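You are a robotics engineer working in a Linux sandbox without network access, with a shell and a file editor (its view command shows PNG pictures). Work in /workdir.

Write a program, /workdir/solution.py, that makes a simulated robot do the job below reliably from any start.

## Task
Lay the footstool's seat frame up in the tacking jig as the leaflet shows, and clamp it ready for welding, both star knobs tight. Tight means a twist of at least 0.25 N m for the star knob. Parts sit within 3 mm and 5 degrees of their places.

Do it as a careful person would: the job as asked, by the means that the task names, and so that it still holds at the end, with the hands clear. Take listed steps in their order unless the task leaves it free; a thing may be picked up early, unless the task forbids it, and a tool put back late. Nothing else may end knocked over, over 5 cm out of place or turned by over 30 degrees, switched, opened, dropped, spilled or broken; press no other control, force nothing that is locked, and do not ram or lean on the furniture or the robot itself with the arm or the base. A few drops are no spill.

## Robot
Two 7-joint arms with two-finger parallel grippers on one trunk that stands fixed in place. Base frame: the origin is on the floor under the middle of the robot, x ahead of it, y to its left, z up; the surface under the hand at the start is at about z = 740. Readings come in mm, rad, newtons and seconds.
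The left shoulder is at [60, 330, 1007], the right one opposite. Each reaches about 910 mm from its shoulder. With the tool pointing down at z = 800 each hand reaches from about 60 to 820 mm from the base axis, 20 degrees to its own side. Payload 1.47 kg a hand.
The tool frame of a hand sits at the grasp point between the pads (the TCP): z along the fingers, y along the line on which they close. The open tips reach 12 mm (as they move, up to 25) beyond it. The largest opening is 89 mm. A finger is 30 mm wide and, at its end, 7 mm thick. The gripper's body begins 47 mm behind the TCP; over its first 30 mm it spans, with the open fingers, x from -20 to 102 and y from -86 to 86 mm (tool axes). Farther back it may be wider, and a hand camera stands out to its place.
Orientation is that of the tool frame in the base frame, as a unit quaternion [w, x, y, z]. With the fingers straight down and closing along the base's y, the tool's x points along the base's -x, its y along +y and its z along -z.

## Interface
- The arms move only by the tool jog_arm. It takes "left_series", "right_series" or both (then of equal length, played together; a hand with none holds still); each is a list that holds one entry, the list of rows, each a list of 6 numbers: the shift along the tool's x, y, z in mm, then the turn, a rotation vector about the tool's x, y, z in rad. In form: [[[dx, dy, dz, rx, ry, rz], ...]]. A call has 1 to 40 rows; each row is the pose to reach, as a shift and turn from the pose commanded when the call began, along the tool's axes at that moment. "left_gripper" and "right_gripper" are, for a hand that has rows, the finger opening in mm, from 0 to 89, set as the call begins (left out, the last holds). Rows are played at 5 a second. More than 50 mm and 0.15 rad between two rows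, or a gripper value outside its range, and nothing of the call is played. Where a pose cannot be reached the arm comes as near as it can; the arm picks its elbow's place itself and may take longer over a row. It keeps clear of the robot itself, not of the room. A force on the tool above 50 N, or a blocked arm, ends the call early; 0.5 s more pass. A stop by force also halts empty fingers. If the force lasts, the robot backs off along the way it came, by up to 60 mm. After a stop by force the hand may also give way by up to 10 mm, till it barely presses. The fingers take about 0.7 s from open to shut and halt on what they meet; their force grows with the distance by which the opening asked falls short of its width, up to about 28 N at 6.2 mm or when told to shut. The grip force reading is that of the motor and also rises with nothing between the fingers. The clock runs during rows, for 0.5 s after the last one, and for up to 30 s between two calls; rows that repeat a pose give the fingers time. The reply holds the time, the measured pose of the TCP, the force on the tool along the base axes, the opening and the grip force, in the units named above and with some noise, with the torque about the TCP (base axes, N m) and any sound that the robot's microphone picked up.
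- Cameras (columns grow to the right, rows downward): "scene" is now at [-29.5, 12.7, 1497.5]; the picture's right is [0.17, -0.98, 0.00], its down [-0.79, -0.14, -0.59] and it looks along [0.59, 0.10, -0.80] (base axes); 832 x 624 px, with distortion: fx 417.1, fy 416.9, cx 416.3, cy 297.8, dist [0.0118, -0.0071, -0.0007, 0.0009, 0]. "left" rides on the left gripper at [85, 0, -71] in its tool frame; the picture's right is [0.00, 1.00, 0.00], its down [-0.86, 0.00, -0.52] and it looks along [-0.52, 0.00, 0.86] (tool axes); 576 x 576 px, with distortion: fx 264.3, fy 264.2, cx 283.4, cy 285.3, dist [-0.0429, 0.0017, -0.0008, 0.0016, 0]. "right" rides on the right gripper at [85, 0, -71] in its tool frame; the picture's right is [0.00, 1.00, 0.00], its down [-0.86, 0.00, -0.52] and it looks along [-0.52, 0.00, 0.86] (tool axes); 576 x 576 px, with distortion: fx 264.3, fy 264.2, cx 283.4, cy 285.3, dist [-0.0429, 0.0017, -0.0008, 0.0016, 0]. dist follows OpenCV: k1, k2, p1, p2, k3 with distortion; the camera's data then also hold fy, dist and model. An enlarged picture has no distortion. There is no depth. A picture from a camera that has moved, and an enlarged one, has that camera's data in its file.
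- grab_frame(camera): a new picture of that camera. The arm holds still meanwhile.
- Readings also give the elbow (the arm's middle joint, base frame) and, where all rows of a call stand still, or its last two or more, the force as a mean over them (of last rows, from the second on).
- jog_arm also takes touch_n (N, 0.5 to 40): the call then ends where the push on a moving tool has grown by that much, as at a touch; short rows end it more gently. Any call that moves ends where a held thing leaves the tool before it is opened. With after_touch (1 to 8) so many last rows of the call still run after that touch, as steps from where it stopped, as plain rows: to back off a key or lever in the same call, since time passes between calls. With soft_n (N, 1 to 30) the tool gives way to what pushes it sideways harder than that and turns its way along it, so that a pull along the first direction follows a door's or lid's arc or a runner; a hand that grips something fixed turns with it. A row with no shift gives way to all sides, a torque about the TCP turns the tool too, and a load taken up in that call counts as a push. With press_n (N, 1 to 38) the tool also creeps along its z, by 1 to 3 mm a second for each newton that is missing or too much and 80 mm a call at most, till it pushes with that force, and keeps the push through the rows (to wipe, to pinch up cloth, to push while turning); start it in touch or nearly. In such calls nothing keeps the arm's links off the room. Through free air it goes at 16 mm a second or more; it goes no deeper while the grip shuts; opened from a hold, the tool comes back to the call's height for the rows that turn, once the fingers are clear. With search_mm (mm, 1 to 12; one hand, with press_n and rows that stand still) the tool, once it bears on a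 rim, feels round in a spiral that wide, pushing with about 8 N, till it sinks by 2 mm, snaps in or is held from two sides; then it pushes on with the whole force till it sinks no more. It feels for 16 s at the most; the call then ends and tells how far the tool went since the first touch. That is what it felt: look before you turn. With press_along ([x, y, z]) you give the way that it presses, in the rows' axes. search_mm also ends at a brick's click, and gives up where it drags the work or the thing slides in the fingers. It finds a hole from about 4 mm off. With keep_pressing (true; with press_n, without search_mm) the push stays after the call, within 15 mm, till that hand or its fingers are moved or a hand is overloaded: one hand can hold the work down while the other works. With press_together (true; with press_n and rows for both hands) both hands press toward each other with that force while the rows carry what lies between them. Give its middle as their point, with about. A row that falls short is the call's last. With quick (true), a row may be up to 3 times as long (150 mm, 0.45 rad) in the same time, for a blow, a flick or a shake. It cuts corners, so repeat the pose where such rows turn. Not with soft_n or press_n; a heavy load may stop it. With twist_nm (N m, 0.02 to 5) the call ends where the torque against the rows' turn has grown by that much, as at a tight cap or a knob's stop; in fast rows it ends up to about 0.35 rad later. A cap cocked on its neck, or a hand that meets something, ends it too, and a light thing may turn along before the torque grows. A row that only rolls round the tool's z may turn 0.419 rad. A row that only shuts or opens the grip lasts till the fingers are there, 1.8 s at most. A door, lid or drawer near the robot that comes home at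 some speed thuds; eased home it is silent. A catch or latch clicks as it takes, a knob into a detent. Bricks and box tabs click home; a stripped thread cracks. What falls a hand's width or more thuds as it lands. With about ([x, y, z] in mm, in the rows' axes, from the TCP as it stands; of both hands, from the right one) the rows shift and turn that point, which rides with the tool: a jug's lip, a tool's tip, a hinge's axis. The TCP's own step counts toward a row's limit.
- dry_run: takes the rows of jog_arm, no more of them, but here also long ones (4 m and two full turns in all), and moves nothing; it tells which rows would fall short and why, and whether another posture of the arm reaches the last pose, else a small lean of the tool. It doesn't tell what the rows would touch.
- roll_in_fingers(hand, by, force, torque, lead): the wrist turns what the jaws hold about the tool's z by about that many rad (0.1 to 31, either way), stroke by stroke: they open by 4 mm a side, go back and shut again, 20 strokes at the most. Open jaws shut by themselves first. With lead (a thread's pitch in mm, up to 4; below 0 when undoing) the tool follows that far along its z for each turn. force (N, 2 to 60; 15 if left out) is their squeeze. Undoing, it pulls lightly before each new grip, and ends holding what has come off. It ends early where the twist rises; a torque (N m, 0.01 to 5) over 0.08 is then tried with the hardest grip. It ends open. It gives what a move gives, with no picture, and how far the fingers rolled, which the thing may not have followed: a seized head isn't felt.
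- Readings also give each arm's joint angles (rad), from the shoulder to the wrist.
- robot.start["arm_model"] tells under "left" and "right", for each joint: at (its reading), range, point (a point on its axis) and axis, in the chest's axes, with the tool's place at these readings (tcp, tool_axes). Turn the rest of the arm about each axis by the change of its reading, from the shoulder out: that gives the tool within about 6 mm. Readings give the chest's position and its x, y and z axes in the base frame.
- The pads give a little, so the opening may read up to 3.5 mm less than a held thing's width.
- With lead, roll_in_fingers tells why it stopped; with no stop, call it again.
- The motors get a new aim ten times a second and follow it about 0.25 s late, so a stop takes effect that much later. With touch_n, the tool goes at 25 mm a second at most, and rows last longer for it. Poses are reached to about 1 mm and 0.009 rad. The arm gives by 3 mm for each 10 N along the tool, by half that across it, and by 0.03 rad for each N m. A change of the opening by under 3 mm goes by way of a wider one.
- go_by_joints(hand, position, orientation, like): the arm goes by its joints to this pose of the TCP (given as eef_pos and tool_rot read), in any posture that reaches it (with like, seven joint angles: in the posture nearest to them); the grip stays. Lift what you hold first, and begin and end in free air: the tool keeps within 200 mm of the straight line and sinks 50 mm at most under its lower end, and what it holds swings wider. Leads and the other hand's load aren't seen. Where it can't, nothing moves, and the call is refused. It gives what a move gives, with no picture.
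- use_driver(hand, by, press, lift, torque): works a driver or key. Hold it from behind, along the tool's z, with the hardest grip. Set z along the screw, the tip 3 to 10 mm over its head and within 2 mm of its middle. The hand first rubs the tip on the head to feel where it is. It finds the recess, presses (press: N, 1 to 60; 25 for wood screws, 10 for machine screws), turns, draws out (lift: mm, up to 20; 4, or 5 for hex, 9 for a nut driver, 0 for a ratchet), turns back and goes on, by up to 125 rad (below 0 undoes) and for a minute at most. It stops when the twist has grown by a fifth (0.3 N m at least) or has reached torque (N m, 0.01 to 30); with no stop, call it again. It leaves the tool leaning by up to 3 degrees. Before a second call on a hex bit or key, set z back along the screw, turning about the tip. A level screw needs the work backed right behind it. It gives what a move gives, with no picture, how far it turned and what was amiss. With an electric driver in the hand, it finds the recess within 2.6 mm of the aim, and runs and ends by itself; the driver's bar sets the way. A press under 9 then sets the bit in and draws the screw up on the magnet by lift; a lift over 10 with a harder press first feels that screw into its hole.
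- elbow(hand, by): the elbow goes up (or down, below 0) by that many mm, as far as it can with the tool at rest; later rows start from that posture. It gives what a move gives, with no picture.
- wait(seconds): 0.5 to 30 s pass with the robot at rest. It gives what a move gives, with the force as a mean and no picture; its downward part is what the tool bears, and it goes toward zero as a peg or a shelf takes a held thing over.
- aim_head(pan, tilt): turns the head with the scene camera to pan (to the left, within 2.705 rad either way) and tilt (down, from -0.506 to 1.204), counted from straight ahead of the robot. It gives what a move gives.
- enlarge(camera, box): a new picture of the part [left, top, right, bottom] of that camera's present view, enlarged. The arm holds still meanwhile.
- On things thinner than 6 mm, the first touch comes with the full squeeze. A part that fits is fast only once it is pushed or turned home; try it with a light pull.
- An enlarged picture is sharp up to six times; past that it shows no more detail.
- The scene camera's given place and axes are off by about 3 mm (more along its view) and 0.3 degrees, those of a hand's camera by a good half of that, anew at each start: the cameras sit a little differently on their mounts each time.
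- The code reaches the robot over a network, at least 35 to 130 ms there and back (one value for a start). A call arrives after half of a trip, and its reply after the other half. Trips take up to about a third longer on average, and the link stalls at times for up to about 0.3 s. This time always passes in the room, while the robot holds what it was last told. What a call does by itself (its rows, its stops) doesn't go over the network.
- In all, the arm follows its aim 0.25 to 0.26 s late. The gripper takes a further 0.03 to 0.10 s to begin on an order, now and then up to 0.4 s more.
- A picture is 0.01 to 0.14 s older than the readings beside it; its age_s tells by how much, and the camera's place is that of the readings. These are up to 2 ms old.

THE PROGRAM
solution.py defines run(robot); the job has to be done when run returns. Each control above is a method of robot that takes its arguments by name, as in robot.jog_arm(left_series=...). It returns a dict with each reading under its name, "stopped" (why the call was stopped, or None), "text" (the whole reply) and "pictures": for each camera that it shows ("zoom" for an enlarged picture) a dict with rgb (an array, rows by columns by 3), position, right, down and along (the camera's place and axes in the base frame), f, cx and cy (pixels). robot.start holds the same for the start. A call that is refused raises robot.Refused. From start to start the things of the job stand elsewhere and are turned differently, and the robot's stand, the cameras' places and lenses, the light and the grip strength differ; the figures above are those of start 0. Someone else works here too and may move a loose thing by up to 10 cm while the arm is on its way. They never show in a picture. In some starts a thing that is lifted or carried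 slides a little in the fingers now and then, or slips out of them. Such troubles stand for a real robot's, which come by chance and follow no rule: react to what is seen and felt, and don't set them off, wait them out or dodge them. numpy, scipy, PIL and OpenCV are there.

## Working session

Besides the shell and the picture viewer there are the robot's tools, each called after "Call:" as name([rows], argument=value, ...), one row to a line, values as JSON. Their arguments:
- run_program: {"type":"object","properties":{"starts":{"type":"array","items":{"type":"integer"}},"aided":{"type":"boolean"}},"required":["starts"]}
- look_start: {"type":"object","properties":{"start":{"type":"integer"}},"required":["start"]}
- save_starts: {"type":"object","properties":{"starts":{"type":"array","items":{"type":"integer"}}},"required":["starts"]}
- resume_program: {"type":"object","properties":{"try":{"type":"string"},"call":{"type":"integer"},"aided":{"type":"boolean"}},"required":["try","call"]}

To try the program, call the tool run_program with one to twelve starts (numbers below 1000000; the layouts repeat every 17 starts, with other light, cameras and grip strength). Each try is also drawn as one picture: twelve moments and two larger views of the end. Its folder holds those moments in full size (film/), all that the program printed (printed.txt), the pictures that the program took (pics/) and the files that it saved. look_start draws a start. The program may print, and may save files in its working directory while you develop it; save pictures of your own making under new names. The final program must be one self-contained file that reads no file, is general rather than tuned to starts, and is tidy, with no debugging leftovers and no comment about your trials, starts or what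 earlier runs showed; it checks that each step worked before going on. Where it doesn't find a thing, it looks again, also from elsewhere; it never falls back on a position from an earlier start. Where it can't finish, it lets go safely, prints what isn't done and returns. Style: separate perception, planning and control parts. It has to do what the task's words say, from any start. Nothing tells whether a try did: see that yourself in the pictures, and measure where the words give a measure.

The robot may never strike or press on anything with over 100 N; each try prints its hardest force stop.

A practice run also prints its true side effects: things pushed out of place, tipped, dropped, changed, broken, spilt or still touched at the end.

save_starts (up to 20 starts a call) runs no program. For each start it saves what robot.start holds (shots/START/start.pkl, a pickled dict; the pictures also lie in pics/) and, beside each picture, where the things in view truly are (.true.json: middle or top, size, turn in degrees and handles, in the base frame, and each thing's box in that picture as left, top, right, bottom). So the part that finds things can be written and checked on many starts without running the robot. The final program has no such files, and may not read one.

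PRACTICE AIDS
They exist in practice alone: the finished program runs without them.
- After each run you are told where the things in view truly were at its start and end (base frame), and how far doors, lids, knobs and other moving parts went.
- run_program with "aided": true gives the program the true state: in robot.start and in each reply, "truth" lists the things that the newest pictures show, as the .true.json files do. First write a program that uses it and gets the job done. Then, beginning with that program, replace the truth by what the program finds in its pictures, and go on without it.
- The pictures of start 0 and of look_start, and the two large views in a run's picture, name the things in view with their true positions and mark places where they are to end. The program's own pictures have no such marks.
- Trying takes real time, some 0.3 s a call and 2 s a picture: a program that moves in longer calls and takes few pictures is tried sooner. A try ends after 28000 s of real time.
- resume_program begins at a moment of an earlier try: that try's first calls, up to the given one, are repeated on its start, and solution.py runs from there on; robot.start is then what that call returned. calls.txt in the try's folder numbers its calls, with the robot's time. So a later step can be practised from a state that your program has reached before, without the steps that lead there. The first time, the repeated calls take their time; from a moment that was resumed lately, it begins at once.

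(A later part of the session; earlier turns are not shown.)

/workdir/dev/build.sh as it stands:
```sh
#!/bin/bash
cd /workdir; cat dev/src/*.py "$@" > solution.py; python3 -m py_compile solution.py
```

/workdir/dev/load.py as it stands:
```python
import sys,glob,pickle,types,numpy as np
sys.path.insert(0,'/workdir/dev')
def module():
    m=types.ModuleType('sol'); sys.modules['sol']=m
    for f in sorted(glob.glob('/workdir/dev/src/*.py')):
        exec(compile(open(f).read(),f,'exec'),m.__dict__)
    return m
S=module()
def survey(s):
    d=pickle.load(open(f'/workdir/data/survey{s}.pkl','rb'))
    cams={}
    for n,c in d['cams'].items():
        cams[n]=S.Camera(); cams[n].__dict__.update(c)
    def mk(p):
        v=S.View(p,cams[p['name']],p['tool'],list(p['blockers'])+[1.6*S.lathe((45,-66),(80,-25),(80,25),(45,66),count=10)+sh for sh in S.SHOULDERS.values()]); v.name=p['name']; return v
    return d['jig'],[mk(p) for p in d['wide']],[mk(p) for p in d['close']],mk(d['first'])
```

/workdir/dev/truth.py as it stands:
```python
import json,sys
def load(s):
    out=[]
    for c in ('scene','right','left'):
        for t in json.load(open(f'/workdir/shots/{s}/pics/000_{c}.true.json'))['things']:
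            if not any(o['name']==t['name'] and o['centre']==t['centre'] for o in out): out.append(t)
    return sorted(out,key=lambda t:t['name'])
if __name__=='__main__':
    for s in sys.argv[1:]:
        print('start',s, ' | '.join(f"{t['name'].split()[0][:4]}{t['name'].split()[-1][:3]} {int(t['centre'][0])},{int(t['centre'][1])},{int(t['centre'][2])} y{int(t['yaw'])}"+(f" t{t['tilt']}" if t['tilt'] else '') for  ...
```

Call:
resume_program(try="023_start112", call=562)

```text
start 112: the program ran to its end; ended at 1736 s after 97 calls; force stops 0; side effects: none; picture: runs/028_start112/film.png
truly, at the start (base frame, mm): blue stop pin middle [487.0, 441.0, 762.0], turned -180.0 degrees; blue stop pin middle [707.0, 353.0, 772.0], turned 96.0 degrees; blue stop pin middle [469.0, 293.0, 762.0], turned 134.0 degrees; blue stop pin middle [578.0, 327.0, 772.0], turned -112.0 degrees; long tube middle [655.0, 195.0, 760.0], turned 0.0 degrees; short tube middle [517.0, 90.0, 760.0], turned -70.0 degrees; red clamp bar middle [715.0, 305.0, 756.0], turned 0.0 degrees; long tube middle [655.0, -215.0, 760.0], turned 0.0 degrees; short tube middle [667.0, 242.0, 760.0], turned 176.0 degrees; red clamp bar middle [715.0, -325.0, 756.0], turned 0.0 degrees; thin tube middle [526.0, -347.0, 757.0], turned -177.0 degrees; thin tube middle [739.0, -268.0, 757.0], turned 0.0 degrees; thin tube middle [503.0, -93.0, 757.0], turned 112.0 degrees; round leg socket middle [778.0, -398.0, 771.0], turned -35.0 degrees; round leg socket middle [463.0, -390.0, 761.0], turned -41.0 degrees; round leg socket middle [539.0, -458.0, 761.0], turned -165.0 degrees
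truly, at the end (base frame, mm): blue stop pin middle [592.0, 99.0, 780.0], turned -41.0 degrees; blue stop pin middle [592.0, -120.0, 780.0], turned 111.0 degrees; blue stop pin middle [788.0, -120.0, 780.0], turned 89.0 degrees; blue stop pin middle [788.0, 100.0, 780.0], turned 129.0 degrees; long tube middle [771.0, -9.0, 776.0], turned 90.0 degrees; short tube middle [689.0, -139.0, 776.0], turned 0.0 degrees; red clamp bar middle [690.0, 68.0, 792.0], turned 0.0 degrees; long tube middle [609.0, -10.0, 776.0], turned 90.0 degrees; short tube middle [690.0, 120.0, 776.0], turned 180.0 degrees; red clamp bar middle [690.0, -88.0, 792.0], turned 0.0 degrees; thin tube middle [691.0, 35.0, 773.0], turned 0.0 degrees; thin tube middle [690.0, -10.0, 773.0], turned 0.0 degrees; thin tube middle [691.0, -55.0, 773.0], turned 0.0 degrees; round leg socket middle [747.0, -117.0, 787.0], turned -94.0 degrees; round leg socket middle [633.0, 97.0, 787.0], turned -65.0 degrees; round leg socket middle [634.0, -116.0, 787.0], turned 1.0 degrees
The frame is laid up and clamped.
```

```bash
cd /workdir && cut -c1-170 runs/028_start112/log.txt; rm -rf runs/028*/pics; bash dev/build.sh; cat dev/all10.sh
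```

```text
[29 1399] STOCK 19 placed 18 jig [690.11, -10.14, 765.9] real 2067
[29 1399]    new star knob [679.1, -303.4, 766.1] yaw -58.0 z axis [-0.16, -0.82, 0.55] m 0.87 None
[29 1399] MOVE star knob lying [679.0, -303.0, 766.0] > None right c1.5 lean 27/30 open 48.0
[32 1436]   loose m0.78 d [-0.4, 0.4, 0.1] deg [-1.0, -4.8, 2.9]
[35 1442]   grip 38.5 27.3 F [0.8, -0.6, -0.5]
[39 1450]   hand m0.65 d [0.6, 0.1, -0.4] deg [5.5, -10.1, 9.5]
[39 1450]   CARRY ON (None, [600.0, 210.0, 765.0], np.float64(0.7), 20)
[42 1454]   hand m0.61 d [-0.1, 0.0, -0.0] deg [-0.1, -0.0, -0.3]
[44 1459]   feel True err [0.6, 0.2, 4.7] 3N
[48 1462]   loose m0.92 d [0.7, 0.1, -0.1] deg [0.0, 0.0, 5.9]
[48 1462] MOVE star knob upright [601.0, 210.0, 765.0] > 1 left c0.5 lean 0/0 open 48.0
[52 1481]   loose m0.63 d [0.6, -0.2, 0.0] deg [-0.0, -0.0, -3.2]
[55 1487]   grip 38.9 27.8 F [-0.4, -0.4, 0.7]
[59 1495]   hand m0.60 d [0.1, -0.0, 0.4] deg [-0.0, -0.0, 2.1]
[62 1502]   feel True err [-0.3, -0.0, 1.0] 4N
[63 1565]   ROLL [689.9, 68.2, 832.0] 16.755 
[64 1629]   ROLL [690.9, 68.1, 829.4] 15.708 
[65 1666]   ROLL [690.4, 68.1, 828.6] 5.428 the twist at the wrist rose to the torque asked for
[68 1668]   seat m0.60 d [-0.3, -0.5, -0.6] deg [-0.0, 0.1, 4.8]
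[94 1736] STOCK 19 placed 19 jig [690.11, -10.14, 765.9] real 2701
[94 1736] END real 2701 cpu 46 rss 273
export OMP_NUM_THREADS=1 OPENBLAS_NUM_THREADS=1; (python3 $1 0 1 2 3 4 5 6 7 8 > a.txt 2>&1 &  python3 $1 9 10 11 12 13 14 15 16 > b.txt 2>&1; wait); cat a.txt b.txt
```

View /workdir/runs/028_start112/film.png

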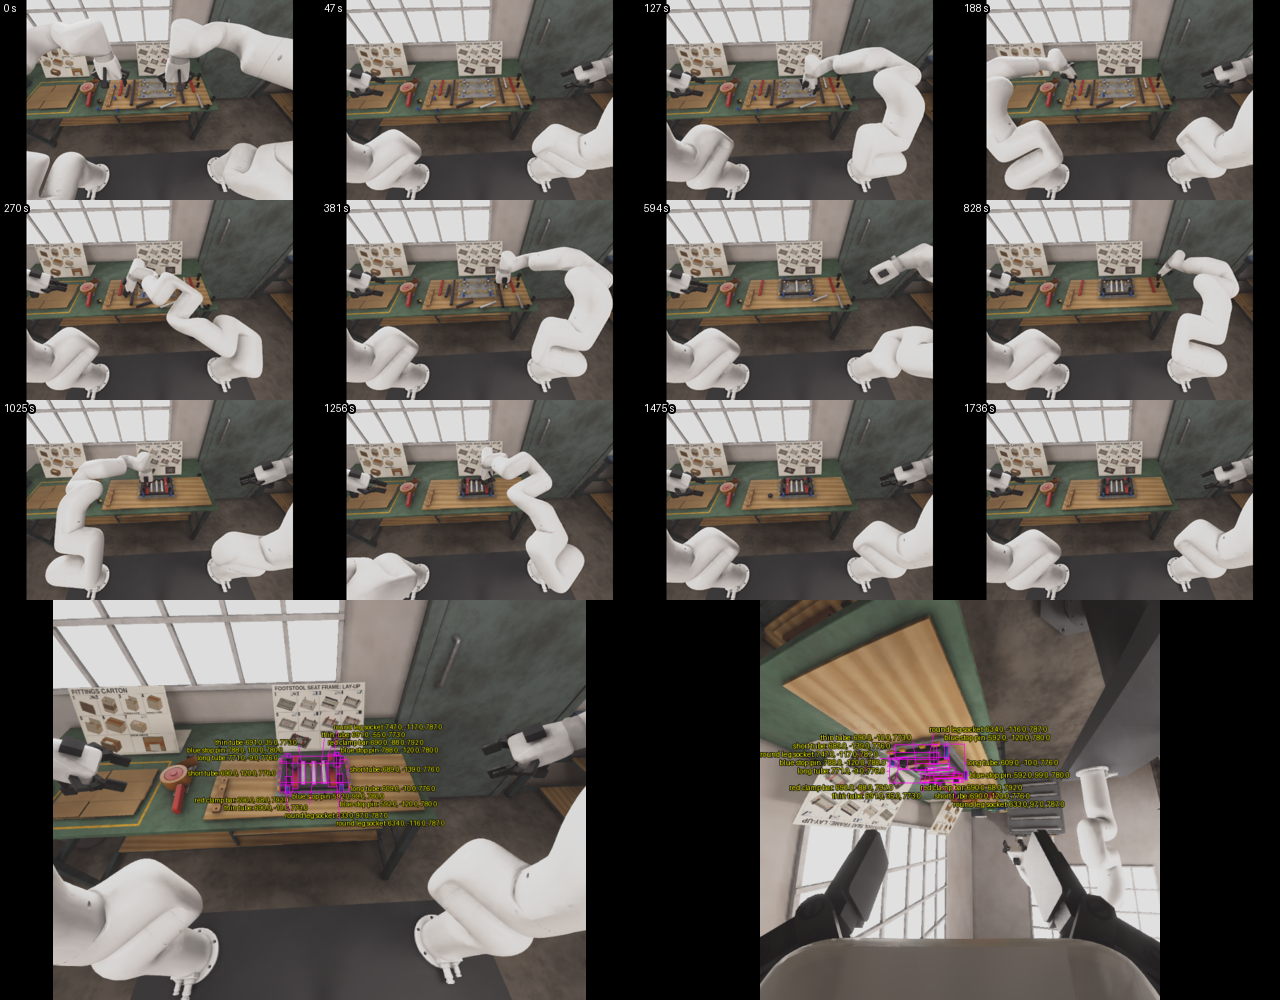

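```bash
cd /workdir && ls && bash dev/build.sh && python3 dev/lint.py; wc -l solution.py; cat dev/all10.sh; ls runs | tail -40; df -h . | tail -1
```

```text
__pycache__
data
dev
pics
runs
shots
solution.py
start0
2365 lines; triple blank: 0
2364 solution.py
export OMP_NUM_THREADS=1 OPENBLAS_NUM_THREADS=1; (python3 $1 0 1 2 3 4 5 6 7 8 > a.txt 2>&1 &  python3 $1 9 10 11 12 13 14 15 16 > b.txt 2>&1; wait); cat a.txt b.txt
021_start67
021_start68
021_start69
021_start70
021_start71
021_start73
021_start74
021_start75
021_start76
021_start77
021_start79
022_start100
022_start86
022_start87
022_start88
022_start89
022_start91
022_start93
022_start94
022_start95
022_start97
022_start98
022_start99
023_start102
023_start105
023_start106
023_start107
023_start109
023_start110
023_start112
023_start113
023_start115
023_start116
023_start117
023_start118
024_start113
025_start113
026_start113
027_start113
028_start112
/dev/vda        252G  6.6G   75G   9% /
```

```bash
cd /workdir/dev && time bash all10.sh t10.py 2>&1 | cut -c1-260 | tail -60
```

```text
0 19 28s n19 std [0.24 0.28 0.21] worst short tube 0.84 thin [np.float32(1.0), np.float32(0.99), np.float32(0.92)] d 0.5 
1 19 33s n19 std [0.34 0.28 0.21] worst star knob 0.81 thin [np.float32(1.0), np.float32(1.0), np.float32(1.0)] d 0.8 
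2 19 33s n19 std [0.43 0.36 0.24] worst leg socket 0.85 thin [np.float32(0.99), np.float32(0.98), np.float32(0.98)] d 1.7 
3 19 32s n19 std [0.64 0.35 0.4 ] worst short tube 0.83 thin [np.float32(1.0), np.float32(0.99), np.float32(0.99)] d 1.1 
4 19 33s n19 std [0.54 0.47 0.18] worst leg socket 0.84 thin [np.float32(1.0), np.float32(1.0), np.float32(0.97)] d 1.0 
   BAD thin tube [223.0, -387.0, 747.0] t0 [-0.1  1.5  0.5]
5 19 35s n19 std [0.17 0.18 0.22] worst leg socket 0.92 thin [np.float32(1.0), np.float32(1.0), np.float32(0.98)] d 0.6 
6 19 30s n19 std [0.6  0.24 0.2 ] worst leg socket 0.74 thin [np.float32(1.0), np.float32(0.99), np.float32(0.99)] d 0.4 
7 19 30s n19 std [0.21 0.24 0.19] worst leg socket 0.81 thin [np.float32(1.0), np.float32(1.0), np.float32(0.91)] d 0.9 
8 19 28s n19 std [0.44 0.32 0.21] worst leg socket 0.93 thin [np.float32(1.0), np.float32(1.0), np.float32(1.0)] d 1.1 
9 19 32s n19 std [0.3  0.32 0.21] worst star knob 0.90 thin [np.float32(1.0), np.float32(0.99), np.float32(0.95)] d 0.8 
10 19 32s n19 std [0.13 0.2  0.21] worst leg socket 0.83 thin [np.float32(1.0), np.float32(1.0), np.float32(0.99)] d 0.9 
11 19 33s n19 std [0.44 0.26 0.19] worst star knob 0.88 thin [np.float32(1.0), np.float32(1.0), np.float32(0.99)] d 0.8 
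12 19 27s n19 std [0.21 0.18 0.23] worst leg socket 0.87 thin [np.float32(1.0), np.float32(0.99), np.float32(0.99)] d 0.2 
13 19 32s n19 std [0.2  0.35 0.21] worst leg socket 0.89 thin [np.float32(1.0), np.float32(1.0), np.float32(0.99)] d 0.9 
14 19 29s n19 std [0.33 0.3  0.22] worst leg socket 0.87 thin [np.float32(1.0), np.float32(1.0), np.float32(0.99)] d 0.4 
15 19 32s n19 std [0.3  0.2  0.21] worst short tube 0.82 thin [np.float32(1.0), np.float32(1.0), np.float32(1.0)] d 0.5 
16 19 30s n19 std [0.42 0.21 0.21] worst leg socket 0.92 thin [np.float32(1.0), np.float32(1.0), np.float32(1.0)] d 0.5 
real	4m43.649s
user	8m44.726s
sys	0m2.574s
```

```bash
cd /workdir/dev && time bash all10.sh t18.py 2>&1 | cut -c1-220 | tail -60
```

```text
0 12s 
1 22s pinL>NoneL l c4.1 5/5 | bar>1 l c5.0 0/0
2 19s socketL>None r c2.2 40/50
3 39s knobL>NoneL r c5.3 11/10 | knobL>None r c2.2 35/55
4 12s thin slide [ -0. -45.] 0deg r c5.0 30 | bar slide [13. 13.] 0deg l c4.7 15
5 16s 
6 23s pinL>NoneL l c4.0 15/15
7 11s 
8 39s pinL>NoneL l c6.4 15/15 | bar slide [-27.   4.] -17deg r c8.6 30 | bar slide [ 41. -25.] -30deg r c7.3 54 | bar slide [-57. -57.] 0deg r c5.2 43 | knobL>NoneL l c5.6 13/16 | knobL>None l c2.2 45/45
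9 14s thin>None r c3.4 0/0 | knob>None r c1.0 20/20 | knob>None l c1.9 0/0
10 22s long>1 r c5.6 30/31 | knobL>NoneL l c5.1 2/3 | knobL>None r c2.2 45/45 | knob>None r c2.2 30/30
11 26s knobL>NoneL l c5.2 6/7 | knobL>None r c2.1 45/45
12 13s long>1 r c4.6 20/21 | socketL>2 r c4.7 55/35
13 22s long>1 r c4.8 40/40 | thin slide [  0. -11.] 9deg r c4.2 0 | bar slide [-24.  13.] -17deg r c20.5 43 | bar slide [ 19. -19.] -17deg r c18.7 43 | bar>None r c9.5 60/60
14 25s pinL>NoneL l c2.8 10/10 | pinL>NoneL l c7.9 25/25
15 13s 
16 22s pinL>NoneL l c4.4 15/15
real	3m13.227s
user	5m43.393s
sys	0m4.798s
```

```bash
cd /workdir/dev && cat t38.py
```

```text
from vload import *
import glob,time,re
from multiprocessing import Pool
def one(dn):
    job=S.Job(None); out=[]
    log=open(dn+'/log.txt').read()
    for f in sorted(glob.glob(dn+'/*stock.pkl')):
        d=vload(f); job.jig=d['jig']; job.parts=d['parts']; old=list(job.parts); t=time.time()
        n=int(f[-13:-10]); job.tight={p.place for p in old if p.kind is S.KNOB and p.place is not None} if log.split(f'[{n} ')[0].count('torque asked')==2 else set()
        job.take_stock(d['views'])
        was=re.search(rf'\[{n} \d+\] STOCK (\d+) placed (\d+)',log).groups()
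        now=(str(len(job.parts)),str(sum(p.place is not None for p in job.parts)))
        new=[f"{p.kind.name} {p.middle.round().astype(int)} {p.attitude[:2]} {p.match:.2f}" for p in job.parts if p.place is None and (p.match<.66 or old and not any(o.kind is p.kind and np.linalg.norm(o.middle-p.middle)<2 for o in old))]
        if was!=now or now[0]!='19' or any(float(x[-4:])<.7 for x in new) or time.time()-t>25: out.append(f'{f[14:-10]} {was} {now} {time.time()-t:.0f}s {new}')
    return out
if __name__=='__main__':
    for o in Pool(2).imap(one,sorted(glob.glob(sys.argv[1]))):
        for l in o: print(l,flush=True)
```

```bash
cd /workdir/dev && export OMP_NUM_THREADS=1 OPENBLAS_NUM_THREADS=1 && time timeout 570 python3 t38.py '../runs/023*' 2>&1 | cut -c1-300 | tail -40
```

```text
art102/v048 ('19', '0') ('19', '0') 27s []
art105/v048 ('19', '0') ('19', '0') 33s []
art106/v048 ('19', '0') ('19', '0') 36s []
art107/v048 ('19', '0') ('19', '0') 29s []
art109/v047 ('19', '0') ('19', '0') 29s []
art110/v048 ('19', '0') ('19', '0') 29s []
art112/v046 ('19', '0') ('19', '0') 29s []
art112/v310 ('19', '9') ('19', '9') 41s ['thin tube [ 562 -197  757] up 0.99', 'star knob [ 839 -430  755] up 0.88']
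art112/v439 ('19', '14') ('19', '14') 37s ['star knob [ 839 -430  755] up 0.85']
art112/v592 ('19', '18') ('19', '18') 33s ['star knob [ 679 -303  766] ly 0.86']
art112/v620 ('19', '18') ('19', '18') 36s ['star knob [ 679 -303  766] ly 0.86']
art112/v646 ('19', '18') ('19', '18') 36s ['star knob [ 679 -303  766] ly 0.93']
art112/v673 ('19', '18') ('19', '18') 35s ['star knob [ 679 -303  766] ly 0.85']
art112/v701 ('19', '18') ('19', '18') 37s ['star knob [ 679 -303  766] ly 0.85']
art112/v727 ('19', '18') ('19', '18') 35s ['star knob [ 679 -303  766] ly 0.92']
art113/v048 ('19', '0') ('19', '0') 31s []
art113/v417 ('18', '14') ('19', '14') 8s ['clamp bar [698 262 760] ed 0.98', 'thin tube [639 -11 776] up 0.85']
art113/v460 ('18', '15') ('19', '14') 9s ['clamp bar [698 262 760] ed 0.99', 'thin tube [639 -10 776] up 0.91']
art113/v509 ('18', '16') ('19', '15') 11s ['clamp bar [698 262 760] ed 0.98', 'thin tube [639 -10 776] up 0.91']
art113/v537 ('18', '16') ('19', '15') 10s ['clamp bar [698 262 760] ed 0.98', 'thin tube [640 -10 776] up 0.88']
art113/v565 ('18', '16') ('19', '15') 12s ['clamp bar [698 262 760] ed 0.98', 'thin tube [640 -10 776] up 0.92']
art113/v593 ('18', '16') ('19', '15') 12s ['clamp bar [698 262 760] ed 0.99', 'thin tube [639 -10 776] up 0.89']
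art113/v621 ('18', '16') ('19', '15') 10s ['clamp bar [698 262 760] ed 0.99', 'thin tube [639 -10 777] up 0.87']
art113/v649 ('18', '16') ('19', '15') 11s ['clamp bar [698 262 760] ed 0.97', 'thin tube [640 -10 776] up 0.91']
art113/v677 ('18', '16') ('19', '15') 12s ['clamp bar [698 262 760] ed 0.99', 'thin tube [639 -10 777] up 0.89']
art115/v046 ('19', '0') ('19', '0') 32s []
art116/v048 ('19', '0') ('19', '0') 29s []
art117/v048 ('19', '0') ('19', '0') 34s []
art117/v214 ('19', '6') ('19', '6') 2s ['short tube [544 311 760] up 0.98', 'short tube [317 395 750] up 0.66']
art118/v048 ('19', '0') ('19', '0') 32s []
real	7m33.537s
user	14m20.551s
sys	0m1.682s
```

```bash
cd /workdir && wc -c dev/src/*.py && cat dev/src/00_head.py dev/src/10_models.py
```

```text
  3430 dev/src/00_head.py
  7776 dev/src/10_models.py
 12581 dev/src/20_views.py
  6448 dev/src/25_terrain.py
 18635 dev/src/30_parts.py
  5839 dev/src/40_kin.py
 30647 dev/src/50_plan.py
  9486 dev/src/60_control.py
 21216 dev/src/70_job.py
116058 total
"""Lay the footstool's seat frame up in the tacking jig and clamp it.

The leaflet's order is kept: stop pins, long tubes, short tubes, thin tubes,
leg sockets, clamp bars, star knobs.  The file has five parts: models (shapes
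of the parts, the jig and the robot), perception, planning, control and the job.
Lengths are in mm, angles in rad; a pose is a 4 x 4 matrix in the base frame.
"""
import contextlib
import copy
import functools
import itertools
from dataclasses import dataclass, replace

import cv2
import numpy as np
from scipy.optimize import least_squares, linear_sum_assignment
from scipy.spatial import ConvexHull
from scipy.spatial.transform import Rotation

# =============================================================================
# Geometry
# =============================================================================

X, Y, Z = np.eye(3)


def unit(v):
    return v / np.maximum(np.linalg.norm(v, axis=-1, keepdims=True), 1e-9)


def wrap(angle):
    return (angle + np.pi) % (2 * np.pi) - np.pi


def shift(vector):
    """The pose (or stack of poses) that shifts by a vector."""
    vector = np.asarray(vector, float)
    pose = np.tile(np.eye(4), vector.shape[:-1] + (1, 1))
    pose[..., :3, 3] = vector
    return pose


def turn(vector):
    """The pose (or stack of poses) that turns by a rotation vector."""
    vector = np.asarray(vector, float)
    pose = np.tile(np.eye(4), vector.shape[:-1] + (1, 1))
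    matrices = Rotation.from_rotvec(vector.reshape(-1, 3)).as_matrix()
    pose[..., :3, :3] = matrices.reshape(vector.shape[:-1] + (3, 3))
    return pose


def spin(axis, angles):
    """Turns about one axis by one angle or by many."""
    return turn(np.multiply.outer(angles, axis))


def inverse(pose):
    return np.linalg.inv(pose)


def carry(pose, points):
    """Points given in the frame of a pose (or of each of a stack), in the outer frame."""
    moved = np.asarray(points, float) @ np.swapaxes(pose[..., :3, :3], -1, -2)
    return moved + (pose[..., None, :3, 3] if pose.ndim > 2 else pose[:3, 3])


def rotation_vector(pose):
    return Rotation.from_matrix(pose[..., :3, :3]).as_rotvec()


def heading(vector):
    return np.arctan2(vector[..., 1], vector[..., 0])


def angle_between(a, b):
    return np.arccos(np.clip(np.sum(unit(a) * unit(b), axis=-1), -1, 1))


def box_corners(low, high):
    return np.array(list(itertools.product(*zip(low, high))), float)


def circle(radius, z=0.0, count=24):
    angles = np.linspace(0, 2 * np.pi, count, endpoint=False)
    return np.c_[radius * np.cos(angles), radius * np.sin(angles), np.full(count, z)]


def lathe(*profile, count=24):
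    """The corners of a solid of revolution, from (radius, height) pairs."""
    return np.vstack([circle(radius, z, count) for radius, z in profile])


def skin(solids, spacing):
    """Points spread over the faces of convex solids."""
    points = list(solids)
    for corners in solids:
        for triangle in corners[ConvexHull(corners).simplices]:
            count = int(np.linalg.norm(triangle - np.roll(triangle, 1, 0), axis=1).max() * 2 / spacing) + 1
            a, b = np.triu_indices(count + 1)
            points.append(np.c_[a, b - a, count - b] @ triangle / count)
    points = np.vstack(points)
    return points[np.unique(np.round(points / spacing), axis=0, return_index=True)[1]]


def mirrored(x, y):
    return [(sx * x, sy * y) for sx in (-1, 1) for sy in (-1, 1)]


# =============================================================================
# Models
# =============================================================================
# The jig's frame lies in the middle of the plate's top, with y along its long side.

BENCH_Z = 740.0
BOARD_Z = 750.0
PLATE_Z = 766.0
PLATE = np.array([115.0, 160.0, 16.0])      # half depth, half length, thickness
HOLES = np.array([(x, y, 0.0) for x, y in mirrored(97.5, 110)])
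RING_RADIUS = 9.4
PEGS = mirrored(57, 107)
STUDS = [(0, -78), (0, 78)]
STUD_TOP = 46.0
STOP_HEIGHT = 10.0
LEAFLET_SLOPE = 1.9     # of a leaflet on its stand
STOPS = [(sorted((sx * x0, sx * x1)), sorted((sy * y0, sy * y1)))
         for x0, x1, y0, y1 in [(44, 60, 8, 16), (44, 60, 29, 37), (44, 60, 53, 61),
                                (57.5, 69.5, 62, 86), (68, 92, 140.5, 152.5),
                                (26, 44, 140.5, 152.5), (26, 40, 109, 119.5)]
         for sx, sy in mirrored(1, 1)]

# Solids are convex, and given by their corners.  The plate and a pin rack sit on one board.
PLATE_SOLID = box_corners(-PLATE, PLATE * (1, 1, 0))
STOP_SOLIDS = [box_corners((xs[0], ys[0], 0), (xs[1], ys[1], STOP_HEIGHT)) for xs, ys in STOPS]
BOARD_SOLID = box_corners((-200, -430, -26), (130, 430, -16))
RACK_SOLID = box_corners((-174, 371, -16), (4, 399, -4))
JIG_SOLIDS = [BOARD_SOLID, RACK_SOLID, PLATE_SOLID, *STOP_SOLIDS,
              *[lathe((10.4, 0), (10.4, 12), (7.5, 17)) + (x, y, 0) for x, y in PEGS],
              *[lathe((4, 0), (4, STUD_TOP), count=12) + (x, y, 0) for x, y in STUDS]]

UPRIGHT, LYING, INVERTED, LEANING, EDGEWISE = "upright", "lying", "inverted", "leaning", "edgewise"
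ATTITUDES = {UPRIGHT: np.eye(4), LYING: turn(np.pi / 2 * Y), INVERTED: turn(np.pi * X),
             LEANING: turn(1.0 * Y),            # a knob on its boss and its rim; it counts as lying
             EDGEWISE: turn(np.pi / 2 * X)}     # a bar on its narrow side


@dataclass(frozen=True, eq=False)
class Kind:
    """A kind of part.  Its frame lies in its middle, z up as it sits in the jig, x along a rod."""
    name: str
    pieces: list        # (solid, colour); the first piece is the one to grip
    width: float        # across the jaws
    places: list        # its poses in the jig's frame
    repeats: int        # how often its shape repeats round z
    attitudes: tuple    # how it can come to rest
    reversible: bool    # whether it may go in upside down
    face: tuple = None  # (solid, colour) to look for, where the sides mirror what is round them

    @property
    def is_rod(self):
        return self.repeats == 2

    @property
    def corners(self):
        return np.vstack([solid for solid, _ in self.pieces])

    @property
    def half(self):
        return self.corners.max(0)


def rod(name, size, chamfer, colour, places, yaw=0.0, face=None):
    halves = np.array(size) / 2 - chamfer * np.array([Y, Z])
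    solid = np.unique(np.vstack([box_corners(-half, half) for half in halves]), axis=0)
    return Kind(name, [(solid, colour)], size[1], [shift(place) @ turn(yaw * Z) for place in places], 2,
                (UPRIGHT,) if size[1] == size[2] else (UPRIGHT, EDGEWISE), True, face)


def star(*profile):
    """A five-lobed solid of revolution, with a flank toward +x."""
    corners = lathe(*profile, count=40)
    corners[:, :2] -= 1.5 * np.cos(5 * heading(corners))[:, None] * unit(corners[:, :2])
    return corners


PIN = Kind("stop pin", [(lathe((7, -14), (7, 18.5), (4.75, 22)), "blue"),
                        (lathe((2.5, -22), (4, -19.5), (4, -14), count=16), "chrome")],
           14.0, [shift(hole + 14 * Z) for hole in HOLES], 24, (UPRIGHT, LYING), False)
LONG_TUBE = rod("long tube", (280, 20, 20), 1.4, "dark", [(-80, 0, 10), (80, 0, 10)], np.pi / 2)
SHORT_TUBE = rod("short tube", (139, 20, 20), 1.4, "dark", [(0, -130, 10), (0, 130, 10)])
THIN_TUBE = rod("thin tube", (139, 15, 15), 1.2, "steel", [(0, y, 7.5) for y in (-45, 0, 45)],
                face=(box_corners((-69.5, -6.7, 6.9), (69.5, 6.7, 7.1)), "steel"))
SOCKET = Kind("leg socket", [(lathe((12.5, -21), (12.5, 21)), "dark")],
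              25.0, [shift((x, y, 21)) for x, y in mirrored(56.5, 106.5)], 24, (UPRIGHT, LYING), True)
BAR = rod("clamp bar", (184, 20, 12), 0.0, "red", [(x, y, 26) for x, y in STUDS])
KNOB = Kind("star knob", [(star((16.5, -3), (18.5, -1), (18.5, 13), (16.5, 15)), "dark"),
                          (lathe((8.75, -15), (8.75, -3)), "brass")],
            37.8, [shift((x, y, 47)) for x, y in STUDS], 5, (UPRIGHT, LYING, LEANING, INVERTED), False)
LEAFLET_ORDER = (PIN, LONG_TUBE, SHORT_TUBE, THIN_TUBE, SOCKET, BAR, KNOB)
THREAD_PITCH = 1.25


@dataclass(eq=False)
class Part:
    kind: Kind
    pose: np.ndarray
    match: float = 0.0      # how well the pictures bore it out, from 0 to 1
    place: int = None       # which of its kind's places it sits in

    @property
    def middle(self):
        return self.pose[:3, 3]

    @property
    def solids(self):
        return [carry(self.pose, solid) for solid, _ in self.kind.pieces]

    @property
    def shows_face(self):
        return self.kind.face is not None and abs(self.pose[2, 1]) < 0.5

    @property
    def looks(self):
        return [self.kind.face] if self.shows_face else self.kind.pieces

    @property
    def attitude(self):
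        if abs(self.pose[2, 2]) < 0.7:
            return EDGEWISE if self.kind is BAR else UPRIGHT if self.kind.is_rod else LYING
        return UPRIGHT if self.pose[2, 2] > 0 or self.kind.reversible else INVERTED

    @property
    def resting_frame(self):
        """A frame in its middle with z upward; if it lies, with x along it and y level."""
        if not (self.kind.is_rod or self.attitude == LYING):
            return self.pose if self.pose[2, 2] > 0 else self.pose @ ATTITUDES[INVERTED]
        axis = self.pose[:3, 0 if self.kind.is_rod else 2]
        return shift(self.middle) @ turn(heading(axis) * Z) @ turn(-np.arcsin(axis[2]) * Y)


# The robot.  A tool pose with no lean and no yaw has its camera toward +x.
SIDES = {"left": 1, "right": -1}
SHOULDERS = {side: np.array([60.0, 330.0 * sign, 1007.0]) for side, sign in SIDES.items()}
DOWNWARD = np.diag([1.0, -1.0, -1.0, 1.0])
HAND_CAMERA = shift((85, 0, -71)) @ turn(-0.5434 * Y) @ turn(np.pi / 2 * Z)
MAX_OPENING = 89.0
PAD_HALF_WIDTH = 16.0


def tip_reach(opening):
    """How far the fingertips stand beyond the TCP; they swing on links."""
    return -28.4 + np.sqrt(53.6 ** 2 - (opening / 2 - 9.5) ** 2)


def finger_solids(opening):
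    """Pad, bracket and links of both fingers as convex solids in the tool frame."""
    inner, tip = opening / 2, tip_reach(opening)

    def slab(half_width, *outline):
        return np.array([(x, inner + y, tip + z) for x in (-half_width, half_width)
                         for y, z in outline], float)

    finger = [slab(PAD_HALF_WIDTH, (0, 0), (6.5, 0), (6.5, -41), (0, -41)),
              slab(8.5, (6, -6), (12.5, -7), (12.5, -45), (6, -45)),
              slab(14, (2, -40), (15, -40), (15, -72), (2, -72)),
              slab(9, (12, -44), (28, -56), (49, -68), (44, -85), (12, -72))]
    return finger + [solid * (1, -1, 1) for solid in finger]


HAND_SOLIDS = [
    np.vstack([box_corners((-21, -53, -46), (32, 53, -46)),
               box_corners((-38, -53, -150), (38, 53, -150))]),     # body
    lathe((55, -150), (55, -290), count=12),                        # flange and wrist
    box_corners((-58, -30, -122), (-30, 30, -82)),                  # box on its back
    np.array([(x, y, z) for y in (-14, 14)
              for x, z in ((73, -78), (95, -65), (111, -86), (87, -101))], float),   # camera
    np.array([(x, y, z) for y in (-7, 7)
              for x, z in ((30, -135), (30, -120), (85, -88), (85, -102))], float)]  # its stalk
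```

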